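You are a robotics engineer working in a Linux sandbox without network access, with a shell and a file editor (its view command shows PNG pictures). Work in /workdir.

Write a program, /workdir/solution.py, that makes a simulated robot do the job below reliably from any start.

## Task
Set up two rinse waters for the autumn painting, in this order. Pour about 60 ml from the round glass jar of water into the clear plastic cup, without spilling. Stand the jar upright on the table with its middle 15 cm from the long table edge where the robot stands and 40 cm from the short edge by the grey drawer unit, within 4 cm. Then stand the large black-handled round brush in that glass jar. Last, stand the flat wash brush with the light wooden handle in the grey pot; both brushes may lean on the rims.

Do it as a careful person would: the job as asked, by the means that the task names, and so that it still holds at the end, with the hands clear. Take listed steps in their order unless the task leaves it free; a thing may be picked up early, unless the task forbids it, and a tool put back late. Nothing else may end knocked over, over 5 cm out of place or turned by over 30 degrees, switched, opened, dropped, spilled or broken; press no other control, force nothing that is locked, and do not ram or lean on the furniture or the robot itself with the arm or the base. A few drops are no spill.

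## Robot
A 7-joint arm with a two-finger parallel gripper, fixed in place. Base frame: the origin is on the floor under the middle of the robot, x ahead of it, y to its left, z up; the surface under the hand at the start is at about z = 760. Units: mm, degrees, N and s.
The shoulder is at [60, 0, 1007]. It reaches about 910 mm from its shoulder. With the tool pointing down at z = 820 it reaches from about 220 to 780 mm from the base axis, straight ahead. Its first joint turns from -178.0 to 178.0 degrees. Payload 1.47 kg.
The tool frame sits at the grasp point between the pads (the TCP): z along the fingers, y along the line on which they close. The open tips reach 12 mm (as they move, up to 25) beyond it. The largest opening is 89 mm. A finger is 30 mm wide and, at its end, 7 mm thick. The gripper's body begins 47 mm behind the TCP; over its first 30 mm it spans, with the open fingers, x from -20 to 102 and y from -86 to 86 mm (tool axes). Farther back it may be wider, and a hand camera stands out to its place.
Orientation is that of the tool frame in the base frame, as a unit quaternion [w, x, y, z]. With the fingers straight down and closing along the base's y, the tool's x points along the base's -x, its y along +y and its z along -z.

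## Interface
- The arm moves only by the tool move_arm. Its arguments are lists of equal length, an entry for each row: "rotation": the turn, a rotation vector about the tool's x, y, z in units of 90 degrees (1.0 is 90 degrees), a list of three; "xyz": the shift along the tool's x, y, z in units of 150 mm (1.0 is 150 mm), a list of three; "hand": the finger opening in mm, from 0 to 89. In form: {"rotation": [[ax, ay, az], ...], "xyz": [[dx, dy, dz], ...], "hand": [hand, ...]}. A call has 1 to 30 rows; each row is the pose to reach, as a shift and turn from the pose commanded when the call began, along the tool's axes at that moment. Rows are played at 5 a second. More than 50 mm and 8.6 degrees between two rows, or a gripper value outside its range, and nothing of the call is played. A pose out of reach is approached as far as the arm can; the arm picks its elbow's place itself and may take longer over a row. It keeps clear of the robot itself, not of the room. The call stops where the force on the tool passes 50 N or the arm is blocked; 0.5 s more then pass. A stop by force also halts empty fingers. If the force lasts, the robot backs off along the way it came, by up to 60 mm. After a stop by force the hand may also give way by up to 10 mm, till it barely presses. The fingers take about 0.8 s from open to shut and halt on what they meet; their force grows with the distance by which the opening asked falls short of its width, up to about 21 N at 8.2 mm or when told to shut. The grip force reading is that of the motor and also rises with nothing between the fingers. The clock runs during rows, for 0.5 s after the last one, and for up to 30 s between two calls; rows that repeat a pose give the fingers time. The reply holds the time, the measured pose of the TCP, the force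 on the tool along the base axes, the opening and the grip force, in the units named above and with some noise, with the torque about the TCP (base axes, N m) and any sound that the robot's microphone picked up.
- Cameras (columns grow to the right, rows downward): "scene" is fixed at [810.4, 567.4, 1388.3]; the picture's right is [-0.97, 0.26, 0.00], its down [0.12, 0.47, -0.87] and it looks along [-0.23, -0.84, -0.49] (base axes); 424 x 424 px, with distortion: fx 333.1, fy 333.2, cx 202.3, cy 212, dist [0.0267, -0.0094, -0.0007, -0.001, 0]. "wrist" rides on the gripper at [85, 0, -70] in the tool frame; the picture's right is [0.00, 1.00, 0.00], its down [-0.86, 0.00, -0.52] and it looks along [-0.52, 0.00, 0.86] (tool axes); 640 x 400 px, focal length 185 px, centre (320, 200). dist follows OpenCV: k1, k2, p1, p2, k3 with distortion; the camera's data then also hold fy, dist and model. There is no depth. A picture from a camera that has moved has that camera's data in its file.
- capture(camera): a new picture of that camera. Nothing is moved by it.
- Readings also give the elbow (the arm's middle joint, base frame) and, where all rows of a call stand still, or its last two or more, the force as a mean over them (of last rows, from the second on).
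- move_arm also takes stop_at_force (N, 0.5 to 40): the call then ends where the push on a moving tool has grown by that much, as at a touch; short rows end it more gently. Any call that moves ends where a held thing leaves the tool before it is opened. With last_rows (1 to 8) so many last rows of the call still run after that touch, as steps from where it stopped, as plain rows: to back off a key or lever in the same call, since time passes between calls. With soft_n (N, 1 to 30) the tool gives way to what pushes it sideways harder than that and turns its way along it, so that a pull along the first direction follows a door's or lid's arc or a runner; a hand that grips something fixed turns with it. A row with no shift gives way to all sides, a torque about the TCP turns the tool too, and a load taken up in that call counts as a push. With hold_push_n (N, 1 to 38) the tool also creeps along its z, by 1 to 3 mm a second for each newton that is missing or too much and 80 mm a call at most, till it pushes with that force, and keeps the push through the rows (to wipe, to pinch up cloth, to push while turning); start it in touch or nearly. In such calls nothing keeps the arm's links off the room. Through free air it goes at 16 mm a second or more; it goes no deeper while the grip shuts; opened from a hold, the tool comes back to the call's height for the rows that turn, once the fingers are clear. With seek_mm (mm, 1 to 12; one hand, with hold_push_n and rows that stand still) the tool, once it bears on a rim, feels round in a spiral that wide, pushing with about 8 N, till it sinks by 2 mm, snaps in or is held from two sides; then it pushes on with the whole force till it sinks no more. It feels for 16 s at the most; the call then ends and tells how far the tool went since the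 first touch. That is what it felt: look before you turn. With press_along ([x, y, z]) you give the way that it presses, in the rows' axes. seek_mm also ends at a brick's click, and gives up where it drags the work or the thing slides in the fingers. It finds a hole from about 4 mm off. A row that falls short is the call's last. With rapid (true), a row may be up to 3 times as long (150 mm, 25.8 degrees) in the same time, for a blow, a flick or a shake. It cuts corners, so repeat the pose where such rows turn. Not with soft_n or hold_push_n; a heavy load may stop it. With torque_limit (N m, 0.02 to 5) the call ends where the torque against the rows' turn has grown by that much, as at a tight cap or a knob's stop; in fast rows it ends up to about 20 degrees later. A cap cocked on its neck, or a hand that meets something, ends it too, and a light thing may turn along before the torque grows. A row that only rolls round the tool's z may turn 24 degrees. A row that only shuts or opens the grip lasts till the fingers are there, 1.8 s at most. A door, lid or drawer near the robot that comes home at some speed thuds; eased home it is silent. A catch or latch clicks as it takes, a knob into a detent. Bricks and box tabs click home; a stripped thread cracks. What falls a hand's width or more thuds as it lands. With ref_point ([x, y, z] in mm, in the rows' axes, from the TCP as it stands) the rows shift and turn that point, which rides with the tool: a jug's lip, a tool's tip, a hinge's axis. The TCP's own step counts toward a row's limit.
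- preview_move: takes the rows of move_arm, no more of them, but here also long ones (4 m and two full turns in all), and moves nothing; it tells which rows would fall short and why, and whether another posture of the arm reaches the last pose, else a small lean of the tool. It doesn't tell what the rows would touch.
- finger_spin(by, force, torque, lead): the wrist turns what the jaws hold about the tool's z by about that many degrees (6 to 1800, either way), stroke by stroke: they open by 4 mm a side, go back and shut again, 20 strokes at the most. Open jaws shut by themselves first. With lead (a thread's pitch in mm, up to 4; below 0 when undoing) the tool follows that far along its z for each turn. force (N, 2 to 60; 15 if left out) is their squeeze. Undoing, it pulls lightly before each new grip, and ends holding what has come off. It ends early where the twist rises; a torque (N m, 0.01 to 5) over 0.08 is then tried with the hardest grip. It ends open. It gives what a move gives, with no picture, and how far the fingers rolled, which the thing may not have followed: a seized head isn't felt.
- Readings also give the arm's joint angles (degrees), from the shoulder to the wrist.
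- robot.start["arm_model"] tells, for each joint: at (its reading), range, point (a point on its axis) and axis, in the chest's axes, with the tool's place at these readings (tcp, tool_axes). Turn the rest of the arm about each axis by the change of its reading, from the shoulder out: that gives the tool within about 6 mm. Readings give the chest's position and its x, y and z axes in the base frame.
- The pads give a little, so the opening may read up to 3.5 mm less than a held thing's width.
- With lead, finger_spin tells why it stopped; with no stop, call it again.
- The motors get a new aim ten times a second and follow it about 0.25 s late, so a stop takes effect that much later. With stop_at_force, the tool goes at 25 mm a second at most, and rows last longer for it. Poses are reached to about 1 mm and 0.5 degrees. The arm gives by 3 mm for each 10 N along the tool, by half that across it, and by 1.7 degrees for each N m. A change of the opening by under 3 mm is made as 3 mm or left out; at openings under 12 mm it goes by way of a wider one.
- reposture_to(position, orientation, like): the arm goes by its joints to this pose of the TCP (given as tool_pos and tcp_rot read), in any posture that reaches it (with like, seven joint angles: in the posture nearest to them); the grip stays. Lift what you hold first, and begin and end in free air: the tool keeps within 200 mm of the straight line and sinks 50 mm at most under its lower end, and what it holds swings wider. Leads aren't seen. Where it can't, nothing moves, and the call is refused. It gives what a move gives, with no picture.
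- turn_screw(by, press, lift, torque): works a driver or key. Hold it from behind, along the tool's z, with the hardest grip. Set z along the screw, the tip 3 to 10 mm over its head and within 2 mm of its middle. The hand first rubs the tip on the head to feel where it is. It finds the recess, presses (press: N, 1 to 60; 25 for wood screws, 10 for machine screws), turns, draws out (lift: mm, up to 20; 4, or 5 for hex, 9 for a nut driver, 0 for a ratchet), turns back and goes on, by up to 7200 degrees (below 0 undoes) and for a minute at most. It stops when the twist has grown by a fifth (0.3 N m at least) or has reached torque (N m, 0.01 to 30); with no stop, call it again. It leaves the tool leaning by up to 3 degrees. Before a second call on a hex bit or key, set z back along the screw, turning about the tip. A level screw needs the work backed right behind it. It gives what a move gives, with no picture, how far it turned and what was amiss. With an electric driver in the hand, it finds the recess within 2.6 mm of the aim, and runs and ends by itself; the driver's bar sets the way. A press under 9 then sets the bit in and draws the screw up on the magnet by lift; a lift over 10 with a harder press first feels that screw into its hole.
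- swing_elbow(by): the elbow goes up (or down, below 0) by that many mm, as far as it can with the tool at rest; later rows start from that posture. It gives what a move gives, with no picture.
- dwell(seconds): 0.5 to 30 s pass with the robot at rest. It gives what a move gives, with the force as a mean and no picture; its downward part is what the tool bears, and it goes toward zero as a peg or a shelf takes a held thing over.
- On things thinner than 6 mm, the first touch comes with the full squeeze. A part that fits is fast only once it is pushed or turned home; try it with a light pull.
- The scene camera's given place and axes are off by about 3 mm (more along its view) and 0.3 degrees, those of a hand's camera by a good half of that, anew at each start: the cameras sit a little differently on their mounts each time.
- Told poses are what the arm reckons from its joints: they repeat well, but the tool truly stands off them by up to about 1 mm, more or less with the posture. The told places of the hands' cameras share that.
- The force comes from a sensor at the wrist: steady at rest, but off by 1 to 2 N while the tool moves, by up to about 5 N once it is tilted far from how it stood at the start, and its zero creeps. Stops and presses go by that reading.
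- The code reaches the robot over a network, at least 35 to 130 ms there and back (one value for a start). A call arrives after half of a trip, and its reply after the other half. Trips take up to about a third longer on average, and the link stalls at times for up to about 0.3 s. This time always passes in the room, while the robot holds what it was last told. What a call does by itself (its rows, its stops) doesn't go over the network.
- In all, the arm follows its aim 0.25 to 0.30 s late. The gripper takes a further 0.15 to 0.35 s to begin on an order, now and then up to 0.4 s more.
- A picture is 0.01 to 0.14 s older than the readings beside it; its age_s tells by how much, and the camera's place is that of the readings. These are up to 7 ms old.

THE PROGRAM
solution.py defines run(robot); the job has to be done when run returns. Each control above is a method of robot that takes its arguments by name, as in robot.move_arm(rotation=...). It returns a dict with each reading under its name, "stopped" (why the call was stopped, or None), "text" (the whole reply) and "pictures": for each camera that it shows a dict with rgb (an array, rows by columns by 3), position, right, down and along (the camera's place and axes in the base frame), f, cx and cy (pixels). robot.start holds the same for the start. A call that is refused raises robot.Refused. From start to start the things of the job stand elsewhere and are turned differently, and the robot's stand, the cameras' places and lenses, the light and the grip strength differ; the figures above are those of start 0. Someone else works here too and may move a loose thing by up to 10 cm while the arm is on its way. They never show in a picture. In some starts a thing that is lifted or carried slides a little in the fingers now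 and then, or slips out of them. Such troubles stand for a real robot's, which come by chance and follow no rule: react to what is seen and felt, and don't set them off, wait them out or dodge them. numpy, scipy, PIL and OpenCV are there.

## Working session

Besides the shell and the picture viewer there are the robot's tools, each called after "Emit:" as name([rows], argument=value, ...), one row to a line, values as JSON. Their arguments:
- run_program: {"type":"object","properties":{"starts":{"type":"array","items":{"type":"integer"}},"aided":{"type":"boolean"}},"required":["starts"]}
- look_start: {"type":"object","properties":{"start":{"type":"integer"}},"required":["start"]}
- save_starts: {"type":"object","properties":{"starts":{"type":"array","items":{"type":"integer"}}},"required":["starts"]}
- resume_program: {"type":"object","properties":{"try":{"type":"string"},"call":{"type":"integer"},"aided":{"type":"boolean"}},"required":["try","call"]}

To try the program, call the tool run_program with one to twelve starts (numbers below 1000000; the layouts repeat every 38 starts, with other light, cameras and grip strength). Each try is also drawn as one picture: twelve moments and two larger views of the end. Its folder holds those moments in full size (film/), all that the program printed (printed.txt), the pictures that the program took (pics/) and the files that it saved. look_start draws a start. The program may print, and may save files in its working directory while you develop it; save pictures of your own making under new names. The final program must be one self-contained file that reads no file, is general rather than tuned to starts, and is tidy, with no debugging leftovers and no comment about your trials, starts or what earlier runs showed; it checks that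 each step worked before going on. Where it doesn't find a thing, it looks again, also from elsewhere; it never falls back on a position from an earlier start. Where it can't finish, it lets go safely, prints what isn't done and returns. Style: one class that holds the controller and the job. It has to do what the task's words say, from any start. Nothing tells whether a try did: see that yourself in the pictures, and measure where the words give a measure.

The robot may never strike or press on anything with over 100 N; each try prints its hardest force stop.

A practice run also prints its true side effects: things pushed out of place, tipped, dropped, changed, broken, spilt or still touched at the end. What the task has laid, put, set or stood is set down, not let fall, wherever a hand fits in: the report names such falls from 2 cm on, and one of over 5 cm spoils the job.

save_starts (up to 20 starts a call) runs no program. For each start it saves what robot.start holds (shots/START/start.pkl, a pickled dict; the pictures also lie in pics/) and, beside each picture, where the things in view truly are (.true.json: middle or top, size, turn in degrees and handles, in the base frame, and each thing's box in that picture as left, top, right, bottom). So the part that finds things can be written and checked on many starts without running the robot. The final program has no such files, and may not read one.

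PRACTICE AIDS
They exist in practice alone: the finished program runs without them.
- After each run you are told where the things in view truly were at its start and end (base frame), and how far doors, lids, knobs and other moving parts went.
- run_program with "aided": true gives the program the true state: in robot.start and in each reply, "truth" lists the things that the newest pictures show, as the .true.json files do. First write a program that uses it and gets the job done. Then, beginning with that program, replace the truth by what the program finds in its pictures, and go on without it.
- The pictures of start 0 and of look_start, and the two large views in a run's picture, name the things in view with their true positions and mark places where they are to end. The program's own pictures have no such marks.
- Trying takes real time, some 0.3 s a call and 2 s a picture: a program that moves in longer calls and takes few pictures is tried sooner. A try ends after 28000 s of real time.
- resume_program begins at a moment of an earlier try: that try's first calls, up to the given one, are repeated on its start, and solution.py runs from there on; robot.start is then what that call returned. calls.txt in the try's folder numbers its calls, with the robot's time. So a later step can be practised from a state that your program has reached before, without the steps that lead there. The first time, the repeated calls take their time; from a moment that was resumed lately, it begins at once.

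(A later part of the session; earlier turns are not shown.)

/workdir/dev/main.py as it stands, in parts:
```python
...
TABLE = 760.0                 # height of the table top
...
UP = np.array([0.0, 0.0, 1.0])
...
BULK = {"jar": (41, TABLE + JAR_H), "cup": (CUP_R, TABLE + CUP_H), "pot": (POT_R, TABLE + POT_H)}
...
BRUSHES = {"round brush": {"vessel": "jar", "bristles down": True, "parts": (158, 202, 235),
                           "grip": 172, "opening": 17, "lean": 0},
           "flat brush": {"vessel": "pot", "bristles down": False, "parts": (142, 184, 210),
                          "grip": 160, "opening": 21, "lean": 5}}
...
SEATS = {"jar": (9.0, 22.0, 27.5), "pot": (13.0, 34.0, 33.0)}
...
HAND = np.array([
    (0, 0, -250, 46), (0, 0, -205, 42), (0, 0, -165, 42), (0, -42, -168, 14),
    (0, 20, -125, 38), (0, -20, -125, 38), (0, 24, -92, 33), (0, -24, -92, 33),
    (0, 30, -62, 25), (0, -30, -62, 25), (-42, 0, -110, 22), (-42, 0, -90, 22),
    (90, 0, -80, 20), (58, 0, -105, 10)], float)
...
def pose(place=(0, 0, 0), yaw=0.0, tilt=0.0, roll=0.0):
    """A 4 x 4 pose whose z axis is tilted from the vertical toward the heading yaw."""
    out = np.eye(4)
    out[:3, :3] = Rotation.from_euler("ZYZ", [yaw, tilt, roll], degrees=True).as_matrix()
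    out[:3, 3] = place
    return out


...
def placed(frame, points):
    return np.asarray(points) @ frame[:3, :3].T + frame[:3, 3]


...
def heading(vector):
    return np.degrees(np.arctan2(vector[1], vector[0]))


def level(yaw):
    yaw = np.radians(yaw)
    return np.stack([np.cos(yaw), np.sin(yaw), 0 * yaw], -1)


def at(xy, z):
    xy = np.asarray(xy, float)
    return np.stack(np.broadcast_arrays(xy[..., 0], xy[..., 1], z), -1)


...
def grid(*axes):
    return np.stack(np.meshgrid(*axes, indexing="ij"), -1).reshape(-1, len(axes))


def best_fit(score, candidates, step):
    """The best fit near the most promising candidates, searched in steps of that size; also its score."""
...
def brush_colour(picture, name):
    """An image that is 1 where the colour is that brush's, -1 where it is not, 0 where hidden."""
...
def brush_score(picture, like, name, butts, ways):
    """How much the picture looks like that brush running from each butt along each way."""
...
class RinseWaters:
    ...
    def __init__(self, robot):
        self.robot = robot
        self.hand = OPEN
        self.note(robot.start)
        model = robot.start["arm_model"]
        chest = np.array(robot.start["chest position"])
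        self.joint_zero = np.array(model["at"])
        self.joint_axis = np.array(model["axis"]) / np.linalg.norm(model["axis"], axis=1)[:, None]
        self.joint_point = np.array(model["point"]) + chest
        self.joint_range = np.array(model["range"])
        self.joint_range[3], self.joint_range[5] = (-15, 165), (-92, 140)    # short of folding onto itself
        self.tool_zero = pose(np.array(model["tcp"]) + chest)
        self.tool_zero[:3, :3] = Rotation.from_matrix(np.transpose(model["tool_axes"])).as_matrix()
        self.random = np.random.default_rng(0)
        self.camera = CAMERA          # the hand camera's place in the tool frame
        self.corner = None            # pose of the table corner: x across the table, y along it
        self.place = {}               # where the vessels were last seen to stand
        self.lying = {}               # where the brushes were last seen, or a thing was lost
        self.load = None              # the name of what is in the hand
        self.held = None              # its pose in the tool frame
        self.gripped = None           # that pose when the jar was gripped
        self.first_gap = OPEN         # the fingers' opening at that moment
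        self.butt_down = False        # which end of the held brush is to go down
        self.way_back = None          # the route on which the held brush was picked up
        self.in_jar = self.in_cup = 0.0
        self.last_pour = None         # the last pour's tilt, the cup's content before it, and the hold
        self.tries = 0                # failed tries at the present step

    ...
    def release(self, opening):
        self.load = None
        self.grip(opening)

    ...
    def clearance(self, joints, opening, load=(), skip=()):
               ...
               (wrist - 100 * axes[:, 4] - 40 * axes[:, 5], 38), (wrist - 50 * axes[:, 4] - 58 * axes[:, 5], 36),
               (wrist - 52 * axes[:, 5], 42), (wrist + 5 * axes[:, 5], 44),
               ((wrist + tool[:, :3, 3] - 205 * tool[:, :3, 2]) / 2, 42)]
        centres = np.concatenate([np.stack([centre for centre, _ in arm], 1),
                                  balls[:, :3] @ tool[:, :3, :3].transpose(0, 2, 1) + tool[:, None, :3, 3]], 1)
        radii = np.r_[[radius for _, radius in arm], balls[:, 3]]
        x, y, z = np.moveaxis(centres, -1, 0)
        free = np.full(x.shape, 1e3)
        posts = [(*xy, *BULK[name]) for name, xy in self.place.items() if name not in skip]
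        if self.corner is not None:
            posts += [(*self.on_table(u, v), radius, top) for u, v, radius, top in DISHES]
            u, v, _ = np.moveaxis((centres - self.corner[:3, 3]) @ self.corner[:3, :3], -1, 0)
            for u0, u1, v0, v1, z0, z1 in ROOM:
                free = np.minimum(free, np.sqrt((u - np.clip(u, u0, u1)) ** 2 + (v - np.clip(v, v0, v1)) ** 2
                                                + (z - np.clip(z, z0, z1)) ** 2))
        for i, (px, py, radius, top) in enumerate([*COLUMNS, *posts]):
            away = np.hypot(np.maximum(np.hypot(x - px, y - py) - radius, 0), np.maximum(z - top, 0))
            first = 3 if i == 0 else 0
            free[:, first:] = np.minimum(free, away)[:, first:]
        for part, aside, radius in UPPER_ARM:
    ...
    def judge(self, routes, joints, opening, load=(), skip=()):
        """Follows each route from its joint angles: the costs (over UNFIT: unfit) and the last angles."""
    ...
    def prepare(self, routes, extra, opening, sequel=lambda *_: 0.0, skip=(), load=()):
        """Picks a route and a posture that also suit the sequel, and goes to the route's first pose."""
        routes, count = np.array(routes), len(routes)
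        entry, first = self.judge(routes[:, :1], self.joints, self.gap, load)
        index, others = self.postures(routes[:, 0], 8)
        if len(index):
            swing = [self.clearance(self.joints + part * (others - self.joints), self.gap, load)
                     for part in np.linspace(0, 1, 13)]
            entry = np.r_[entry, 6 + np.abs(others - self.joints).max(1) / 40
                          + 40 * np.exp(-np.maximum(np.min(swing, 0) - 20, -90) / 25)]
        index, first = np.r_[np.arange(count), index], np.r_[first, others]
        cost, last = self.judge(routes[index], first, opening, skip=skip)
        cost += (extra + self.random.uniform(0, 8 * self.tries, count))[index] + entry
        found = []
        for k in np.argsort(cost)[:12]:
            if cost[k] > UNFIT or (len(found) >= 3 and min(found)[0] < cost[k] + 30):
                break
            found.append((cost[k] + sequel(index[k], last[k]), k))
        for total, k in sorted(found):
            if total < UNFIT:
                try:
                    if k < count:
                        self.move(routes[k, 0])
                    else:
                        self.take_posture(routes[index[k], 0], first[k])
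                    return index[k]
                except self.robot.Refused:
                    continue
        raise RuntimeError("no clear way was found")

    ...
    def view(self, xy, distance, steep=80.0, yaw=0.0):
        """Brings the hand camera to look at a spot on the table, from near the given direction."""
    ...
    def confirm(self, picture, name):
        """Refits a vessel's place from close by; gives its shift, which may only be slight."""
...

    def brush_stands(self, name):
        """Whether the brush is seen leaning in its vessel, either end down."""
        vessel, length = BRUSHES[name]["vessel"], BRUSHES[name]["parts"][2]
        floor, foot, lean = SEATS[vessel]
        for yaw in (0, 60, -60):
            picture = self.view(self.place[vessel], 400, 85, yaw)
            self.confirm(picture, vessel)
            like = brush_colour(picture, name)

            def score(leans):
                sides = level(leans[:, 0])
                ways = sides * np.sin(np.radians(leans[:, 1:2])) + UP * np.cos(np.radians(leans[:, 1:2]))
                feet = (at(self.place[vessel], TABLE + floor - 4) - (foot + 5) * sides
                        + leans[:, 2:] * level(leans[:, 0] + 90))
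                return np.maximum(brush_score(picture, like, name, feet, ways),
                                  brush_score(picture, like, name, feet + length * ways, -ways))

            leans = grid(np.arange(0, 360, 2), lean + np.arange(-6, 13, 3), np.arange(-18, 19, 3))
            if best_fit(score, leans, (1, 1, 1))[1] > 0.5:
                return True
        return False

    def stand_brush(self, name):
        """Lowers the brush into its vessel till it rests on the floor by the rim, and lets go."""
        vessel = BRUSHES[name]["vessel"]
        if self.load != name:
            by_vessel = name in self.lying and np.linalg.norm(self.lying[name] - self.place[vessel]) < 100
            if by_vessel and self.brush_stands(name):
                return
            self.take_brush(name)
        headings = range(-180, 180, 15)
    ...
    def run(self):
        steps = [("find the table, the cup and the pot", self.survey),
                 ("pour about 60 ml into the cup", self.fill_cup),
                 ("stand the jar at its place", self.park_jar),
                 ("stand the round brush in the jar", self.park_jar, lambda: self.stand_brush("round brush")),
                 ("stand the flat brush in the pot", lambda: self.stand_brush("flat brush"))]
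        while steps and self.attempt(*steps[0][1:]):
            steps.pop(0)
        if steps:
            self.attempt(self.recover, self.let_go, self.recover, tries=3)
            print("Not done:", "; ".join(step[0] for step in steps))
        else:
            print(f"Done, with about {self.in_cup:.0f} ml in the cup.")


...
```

View /workdir/m.png

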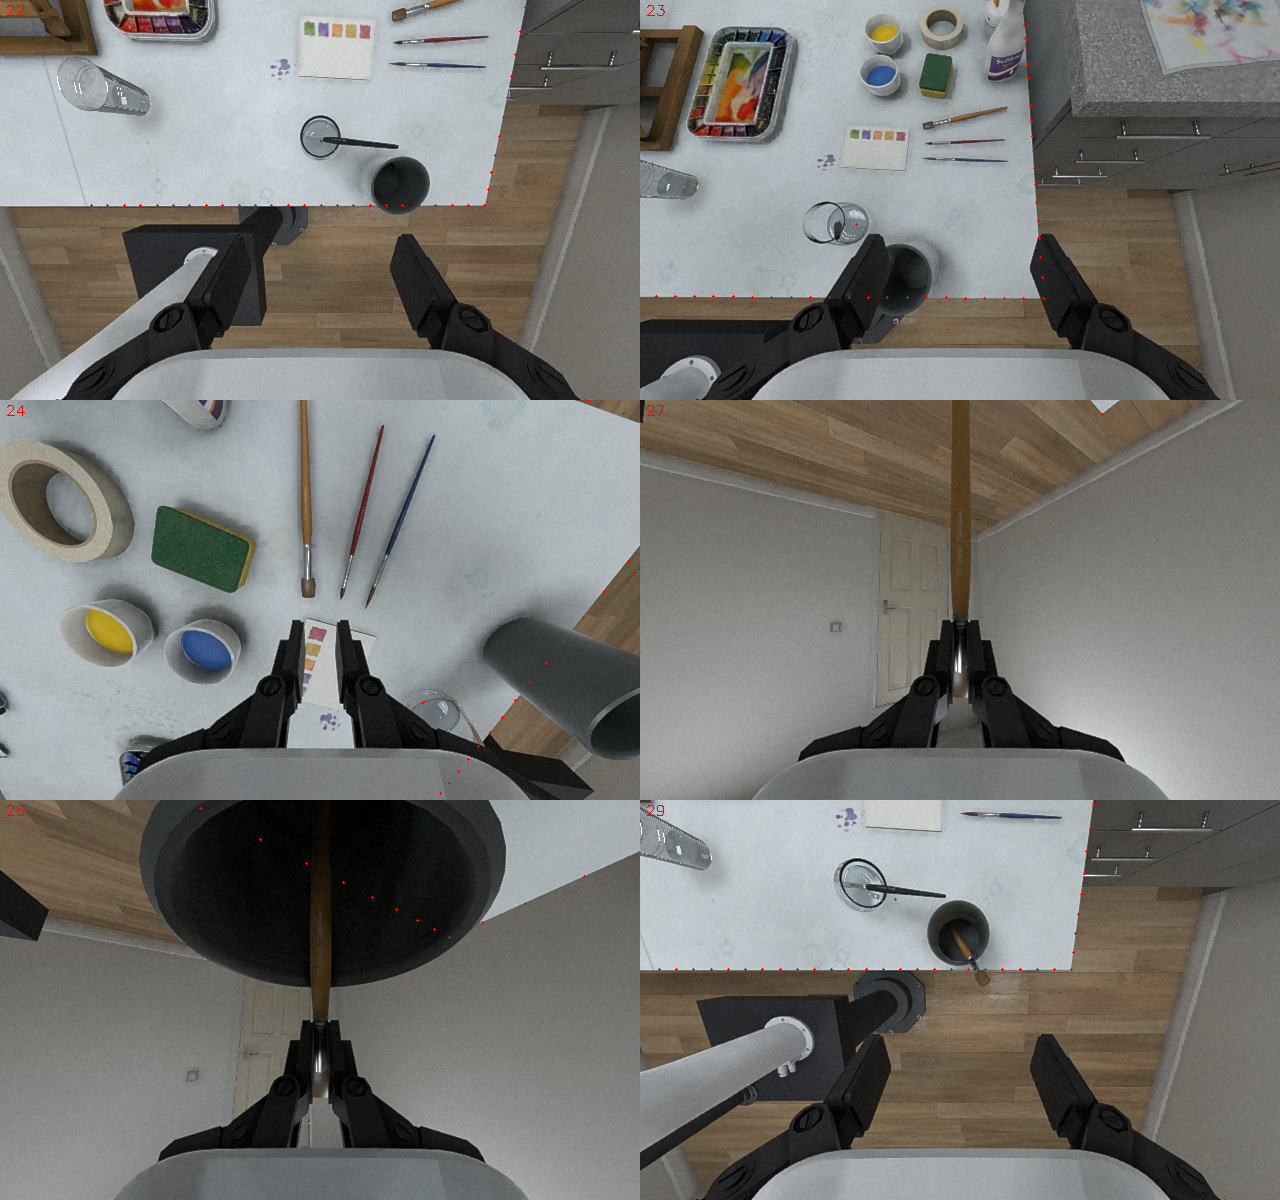

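View /workdir/m2.png

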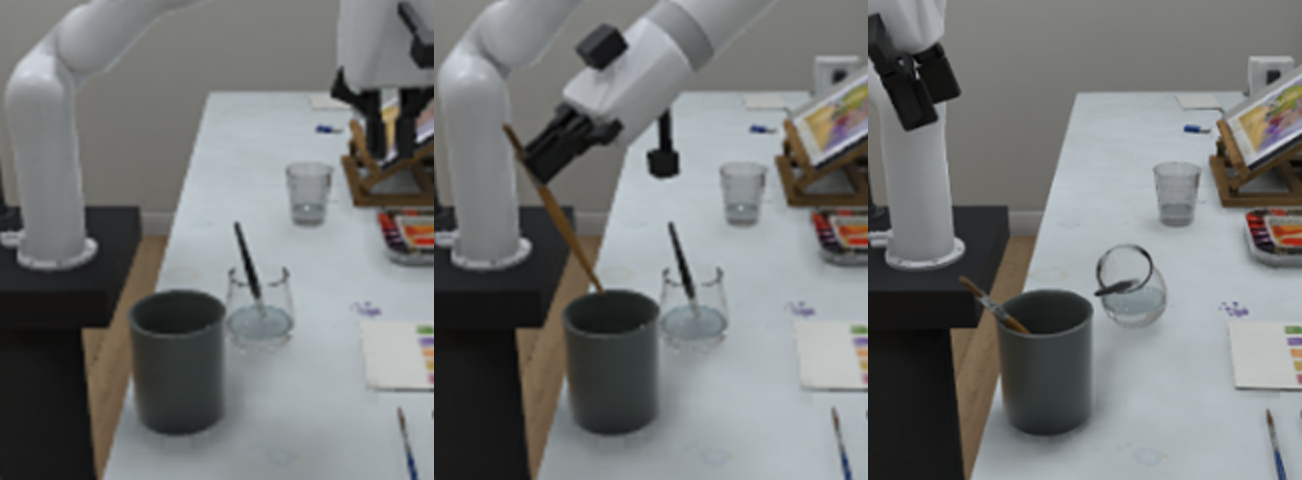

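```bash
cd /workdir/dev; cat fake.py; cat allfake.sh; cat kin.py | head -40
```

```text
import sys,time,traceback
from aided import *
import kin
SEED=int(os.environ.get('SEED',0))
class Fake:
    class Refused(Exception): pass
    def __init__(s,k,jitter=None):
        s.start=dict(kin.load(k)); s.tr=kin.truth(k)
        if jitter: jitter(s.tr)
        s.m=RinseWaters(s); s.q=np.array(s.start['joint angles']); s.gap=89; s.t=0; s.bad=[]; s.hit=False; s.job=None; s.rng=np.random.default_rng(SEED+k)
        for t in s.tr.values():
            if 'centre' in t and SEED: t['centre']=list(t['centre']+np.r_[s.rng.normal(0,2,2),0])
    def rep(s,stopped=None):
        T=s.m.links(s.q[None])[0][0]; x,y,z,w=Rotation.from_matrix(T[:3,:3]).as_quat()
        return {'t':s.t,'tool_pos':T[:3,3],'tcp_rot':[w,x,y,z],'joint angles':s.q,'finger_gap':s.gap,'stopped':stopped}
    def move_arm(s,rotation,xyz,hand,stop_at_force=None):
        T0=s.m.links(s.q[None])[0][0]; prev=T0
        for r,p in zip(rotation,xyz):
            L=pose(np.array(p)*150); L[:3,:3]=Rotation.from_rotvec(np.array(r)*np.pi/2).as_matrix(); T=T0@L
            d,a=apart(prev,T); assert d<50 and a<8.6,(d,a)
            for U in between(prev,T,[.5,1]):
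                q=s.m.solve(s.q[None]+s.rng.normal(0,.15,7),U[None],3)[0]
                for _ in range(6):
                    if s.m.slack(q)[0]>=-2: break
                    s.hit=True; q=s.m.solve(np.clip(q,s.m.joint_range[:,0]-1,s.m.joint_range[:,1]+1),U[None],2)[0]
                s.q=q[0]
            c=s.m.clearance(s.q[None],s.gap)[0] if s.job is None else s.job.clearance(s.q[None],s.gap,(),['jar','cup','pot'])[0]
            if c<-6 or s.hit: s.bad.append((sys._getframe(4).f_code.co_name,'limit' if s.hit else 'room %.0f'%c))
            s.hit=False
            prev=T; s.t+=.2
        s.t+=.5
        if hand[-1]==0 and s.gap==89: s.gap=82
        elif hand[-1]==0 and s.gap<50: s.gap=9
        elif hand[-1]>0: s.gap=hand[-1]
        return s.rep('as much as was asked' if stop_at_force else None)
    def reposture_to(s,position,orientation,like): s.q=np.array(like); s.t+=4; return s.rep()
class Blind(RinseWaters):
    pours=0
    def look(s): return None
    def fit_camera(s,p): pass
    def fit_corner(s,p):
        T=s.robot.tr['painting table front']['top']; s.corner=pose((T[0]-135,T[1]-885,0)); return True
    def find_vessel(s,p,name,*a):
        if name=='jar' and 'jar' in s.place: return s.place['jar']
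        return np.array(s.robot.tr[NAMES[name]]['centre'][:2])
    def find_brush(s,p,name,*a):
        t=s.robot.tr[NAMES[name]]; c=np.array(t['centre'][:2]); w=level(t['yaw'])[:2]*BRUSHES[name]['parts'][2]/2
        return np.array([c+w,c-w])
    def see_rim(s,p,held): return held
    def within_rim(s,*a): return True
    def brush_turned(s,*a): return False
    def see_water(s,p,*a): return 0,37.5
    def water_in_cup(s,p): s.pours+=1; return [None,47,60][min(s.pours-1,2)]
    def brush_stands(s,name): s.view(s.place[BRUSHES[name]['vessel']],400,85,0); return not s.tries
    def take_brush(s,name):
        super().take_brush(name); B=s.tool@s.held; t=s.robot.tr[NAMES[name]]; T=s.tool
        rev=(B[:2,2]@level(t['yaw'])[:2]>0)==BRUSHES[name]['bristles down']
        h=np.linalg.inv(s.held); lean=np.degrees(np.arcsin(-h[2,2])); cant=heading(h[:3,2])
        if rev or abs(lean-BRUSHES[name]['lean'])>1 or abs(cant)>1: print('  brush',name,'REVERSED' if rev else '','lean %.0f cant %.0f'%(lean,cant))
    def carry(s,plan):
        print('  carry',sys._getframe(1).f_code.co_name,'cost %.0f'%plan[0],plan[1] is not None and SIDES[plan[1]%len(SIDES)]); return super().carry(plan)
    def move(s,*st,**k):
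        super().move(*st,**k)
        load=s.jar_balls(s.held) if s.load=='jar' else ()
        c=s.clearance(s.joints[None],s.gap,(),['jar','cup','pot'])[0]
        fr=sys._getframe(1).f_code.co_name
        if c<6 and fr not in('take_brush',): print('  tight',fr,'room %.0f'%c)
        if fr=='take_jar' and k.get('step')==16 and k.get('smooth'): print('  grasp pitch %.0f held'%np.degrees(np.arcsin(-s.tool[2,2])),s.held[:3,3])
if __name__=='__main__':
    for k in map(int,sys.argv[1:]):
        t=time.time(); print('start',k); f=Fake(k)
        f.job=Blind(f); f.job.random=np.random.default_rng(SEED)
        try: f.job.run()
        except Exception as e: print('FAILED',repr(e)); traceback.print_exc(limit=-2)
        if f.bad: print('  tight BAD',len(f.bad),f.bad[0],f.bad[len(f.bad)//2])
        print('   cpu %.1f sim %.0f'%(time.time()-t,f.t))
#!/bin/bash
export OMP_NUM_THREADS=1
python3 fake.py $(seq 0 2 37) > /tmp/fa.txt 2>&1 &
python3 fake.py $(seq 1 2 37) > /tmp/fb.txt 2>&1
wait
cat /tmp/fa.txt /tmp/fb.txt | awk -v L=$1 '/^start/{s=$2} /FAILED|Setback|Error|File|Not done|tight|REVERSED|lean 1[57]|cant -?(14|22)/{print s,$0} /carry/{if($4>L)print s,$0} /cpu/{c=c" "$2} END{print c}' | cut -c1-170
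import numpy as np, pickle, json, cv2
from scipy.spatial.transform import Rotation as Rot
def unit(v): v=np.asarray(v,float); return v/np.linalg.norm(v)
def rodr(axis,a):
    return cv2.Rodrigues(np.asarray(axis,float)*a)[0]
class Arm:
    def __init__(s,start):
        m=start['arm_model']; s.at=np.array(m['at']); s.axis=np.array([unit(a) for a in m['axis']]); 
        c=np.array(start['chest position']); s.pt=np.array(m['point'])+c; s.tcp=np.array(m['tcp'])+c
        s.R=np.array(m['tool_axes']).T; s.rng=np.array(m['range'])
    def fk(s,q,full=False):
        R=np.eye(3); t=np.zeros(3); ax=[];pt=[]
        for i in range(7):
            a=R@s.axis[i]; p=R@s.pt[i]+t; ax.append(a); pt.append(p)
            Q=rodr(a,np.radians(q[i]-s.at[i])); R=Q@R; t=Q@(t-p)+p
        if full: return R@s.tcp+t,R@s.R,np.array(ax),np.array(pt)
        return R@s.tcp+t,R@s.R
    def ik(s,p,R,q0,n=100,margin=3):
        q=np.array(q0,float)
        for _ in range(n):
            P,Q,ax,pt=s.fk(q,True)
            e=np.r_[p-P,200*Rot.from_matrix(R@Q.T).as_rotvec()]
            if np.linalg.norm(e)<0.05: break
            J=np.vstack([np.cross(ax,P-pt).T,200*ax.T])
            dq=np.degrees(J.T@np.linalg.solve(J@J.T+100*np.eye(6),e))
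            dq*=min(1,15/np.abs(dq).max())
            q=np.clip(q+dq,s.rng[:,0]+margin,s.rng[:,1]-margin)
        return q,np.linalg.norm(e)
def project(pic,P):
    P=np.asarray(P,float); d=P-pic['position']
    z=d@pic['along']; x=d@pic['right']/z; y=d@pic['down']/z
    if 'dist' in pic:
        k1,k2,p1,p2,k3=pic['dist']; r2=x*x+y*y; k=1+k1*r2+k2*r2**2+k3*r2**3
        x,y=x*k+2*p1*x*y+p2*(r2+2*x*x),y*k+p1*(r2+2*y*y)+2*p2*x*y
    return np.stack([pic['cx']+pic['f']*x,pic['cy']+pic.get('fy',pic['f'])*y],-1)
def onplane(pic,uv,z):
    uv=np.asarray(uv,float)
    d=pic['along']+np.multiply.outer((uv[...,0]-pic['cx'])/pic['f'],pic['right'])+np.multiply.outer((uv[...,1]-pic['cy'])/pic['f'],pic['down'])
    return pic['position']+d*((z-pic['position'][2])/d[...,2])[...,None]
def load(s): return pickle.load(open(f'/workdir/shots/{s}/start.pkl','rb'))
```

```bash
cd /workdir/dev; cp main.py main_033.py; python3 - <<'E'
s=open('main.py').read()
def rep(a,b):
    global s
    assert s.count(a)==1,(s.count(a),a)
    s=s.replace(a,b)
rep('''        self.lying = {}               # where the brushes were last seen, or a thing was lost
''','''        self.lying = {}               # where the brushes were last seen, or a thing was lost
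        self.stems = {}               # for a vessel, points along the brush that stands in it, from its middle
''')
rep('''        posts = [(*xy, *BULK[name]) for name, xy in self.place.items() if name not in skip]
''','''        posts = [(*xy, *BULK[name]) for name, xy in self.place.items() if name not in skip]
        posts += [(*(xy + point[:2]), 14, point[2] + 10) for name, xy in self.place.items()
                  for point in self.stems.get(name, ())]
''')
rep('''        """Picks a route and a posture that also suit the sequel, and goes to the route's first pose."""
''','''        """Picks a route and a posture that also suit the sequel, and goes to the route's first pose.

        The load has to stay clear up to the route's second pose; from there on it is being put down."""
''')
rep('''        cost += (extra + self.random.uniform(0, 8 * self.tries, count))[index] + entry
''','''        cost += (extra + self.random.uniform(0, 8 * self.tries, count))[index] + entry
        if load:
            cost += self.judge(routes[index, :2], first, opening, load)[0]
''')
a=s.index("    def brush_stands(self, name):"); b=s.index("    def stand_brush(self, name):")
s=s[:a]+'''    def brush_stands(self, name):
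        """Whether the brush is seen leaning in its vessel, either end down; if so, later moves avoid it."""
        vessel, length = BRUSHES[name]["vessel"], BRUSHES[name]["parts"][2]
        floor, foot, lean = SEATS[vessel]

        def leaning(leans):
            sides = level(leans[:, 0])
            ways = sides * np.sin(np.radians(leans[:, 1:2])) + UP * np.cos(np.radians(leans[:, 1:2]))
            return (TABLE + floor - 4) * UP - (foot + 5) * sides + leans[:, 2:] * level(leans[:, 0] + 90), ways

        def score(leans):
            feet, ways = leaning(leans)
            feet += at(self.place[vessel], 0)
            return np.maximum(brush_score(picture, like, name, feet, ways),
                              brush_score(picture, like, name, feet + length * ways, -ways))

        for yaw in (0, 60, -60):
            picture = self.view(self.place[vessel], 400, 85, yaw)
            self.confirm(picture, vessel)
            like = brush_colour(picture, name)
            leans = grid(np.arange(0, 360, 2), lean + np.arange(-6, 13, 3), np.arange(-18, 19, 3))
            found, fit = best_fit(score, leans, (1, 1, 1))
            if fit > 0.5:
                start, way = leaning(found[None])
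                self.stems[vessel] = start + np.linspace(0.55, 1, 5)[:, None] * length * way
                return True
        self.stems.pop(vessel, None)
        return False

'''+s[b:]
rep('''        steps = [("find the table, the cup and the pot", self.survey),''','''        round_brush_in_jar = self.park_jar, lambda: self.stand_brush("round brush")
        steps = [("find the table, the cup and the pot", self.survey),''')
rep('''                 ("stand the round brush in the jar", self.park_jar, lambda: self.stand_brush("round brush")),
                 ("stand the flat brush in the pot", lambda: self.stand_brush("flat brush"))]''','''                 ("stand the round brush in the jar", *round_brush_in_jar),
                 ("stand the flat brush in the pot", lambda: self.stand_brush("flat brush")),
                 ("see that the jar and the round brush still stand", *round_brush_in_jar)]''')
open('main.py','w').write(s)
f=open('fake.py').read()
f=f.replace('''    def brush_stands(s,name): s.view(s.place[BRUSHES[name]['vessel']],400,85,0); return not s.tries
''','''    def release(s,o):
        if s.load in BRUSHES:
            B=s.tool@s.held; v=BRUSHES[s.load]['vessel']; s.pending=(v,placed(B,np.linspace(.55,1,5)[:,None]*BRUSHES[s.load]['parts'][2]*UP)-at(s.place[v],0))
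            print('  stand',s.load,'yaw %.0f'%heading(B[:3,2]))
        super().release(o)
    def brush_stands(s,name):
        s.view(s.place[BRUSHES[name]['vessel']],400,85,0)
        if getattr(s,'pending',None): s.stems[s.pending[0]]=s.pending[1]
        return not s.tries
    def play(s,rows,**k):
        r=super().play(rows,**k)
        if 'jar' in s.stems:
            P=s.stems['jar']+at(s.place['jar'],0); T=s.tool
            d=np.min(np.linalg.norm(placed(T,HAND[:,:3])[:,None]-P,axis=2)-HAND[:,3:])-5
            s.near=min(getattr(s,'near',1e3),d)
        return r
''').replace("T[1]-885","T[1]-890").replace("""        print('   cpu %.1f sim""","""        print('  near %.0f'%f.job.near)
        print('   cpu %.1f sim""")
open('fake.py','w').write(f)
E
awk 'length>120' main.py; time bash allfake.sh 90; cat /tmp/fa.txt /tmp/fb.txt | awk '/^start/{s=$2} /stand/{y[s]=y[s]" "$5} /near/{print s":",y[s],"near",$2}' | sort -n | paste - - - 
```

```text
Still running in the background as job /tmp/bash_jobs.1000/8aa965602398 (pid 10805).
```

```bash
cat /tmp/bash_jobs.1000/8aa965602398/stdout /tmp/bash_jobs.1000/8aa965602398/stderr
```

```text
22   brush flat brush REVERSED lean 5 cant -0
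3 Setback: the arm took another posture than planned
3   carry fill_cup cost 94 135
7   brush flat brush REVERSED lean 5 cant -0
11   brush flat brush REVERSED lean 5 cant -0
13   brush flat brush REVERSED lean 11 cant 7
37   tight BAD 3 ('move', 'limit') ('move', 'limit')
 15.1 119.1 59.4 60.0 21.9 59.2 53.2 44.1 55.0 50.9 50.6 55.5 63.4 53.4 78.8 60.1 36.5 48.7 64.0 62.0 79.3 50.1 70.2 16.3 53.1 44.4 51.0 102.5 62.8 55.2 68.3 59.2 58.6 22
0:  -135 -15 near 118	1:  -135 -150 near 26	2:  -120 15 near 28
3:  -135 -165 near 29	4:  -135 0 near 124	5:  -135 -15 near 157
6:  -105 60 near 158	7:  -105 75 near 48	8:  -150 -150 near 164
9:  -135 0 near 141	10:  -135 -0 near 158	11:  -135 15 near 152
12:  -135 -150 near 30	13:  -135 -150 near 118	14:  -135 0 near 119
15:  -135 15 near 90	16:  -120 -165 near 36	17:  -105 -135 near 86
18:  -120 -165 near 30	19:  -120 -150 near 45	20:  -135 -150 near 74
21:  -135 15 near 117	22:  -135 0 near 167	23:  -135 -135 near 46
24:  -135 0 near 130	25:  -135 0 near 75	26:  -135 0 near 149
27:  -135 -150 near 137	28:  -120 -165 near 26	29:  -135 0 near 144
30:  -135 30 near 145	31:  -135 -150 near 43	32:  -135 0 near 150
33:  -135 0 near 167	34:  -90 -120 near 77	35:  -120 -150 near 41
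36:  -120 -165 near 57	37:  -135 -120 near 39	

real	18m8.684s
user	34m51.587s
sys	0m2.759s
```

```bash
cd /workdir; cp dev/main.py solution.py; python3 - <<'E'
import os
used={int(r.split('start')[1]) for r in os.listdir('/workdir/runs') if '_start' in r}
order=[2,1,3,12,16,18,28,35,37,19,7, 23,31,36,17,20,21,24,25,26,29,30,32, 33,0,4,5,6,8,9,10,11,13,14,15, 22,27,34]
assert len(set(order))==38
out=[]
for k,l in enumerate(order):
    n=101000+k*21713; n+= (l-n)%38
    assert n not in used and n<1000000; out.append(n)
out=[631980]+out
for k in range(0,39,12): print(out[k:k+12])
E
```

```text
[631980, 101006, 122741, 144441, 166148, 187888, 209588, 231296, 253001, 274739, 296419, 318143]
[339857, 361563, 383304, 404983, 426722, 448421, 470122, 491859, 513558, 535297, 556996, 578696]
[600433, 622136, 643838, 665575, 687274, 708974, 730711, 752410, 774109, 795847, 817546, 839245]
[860988, 882691, 904396]
```

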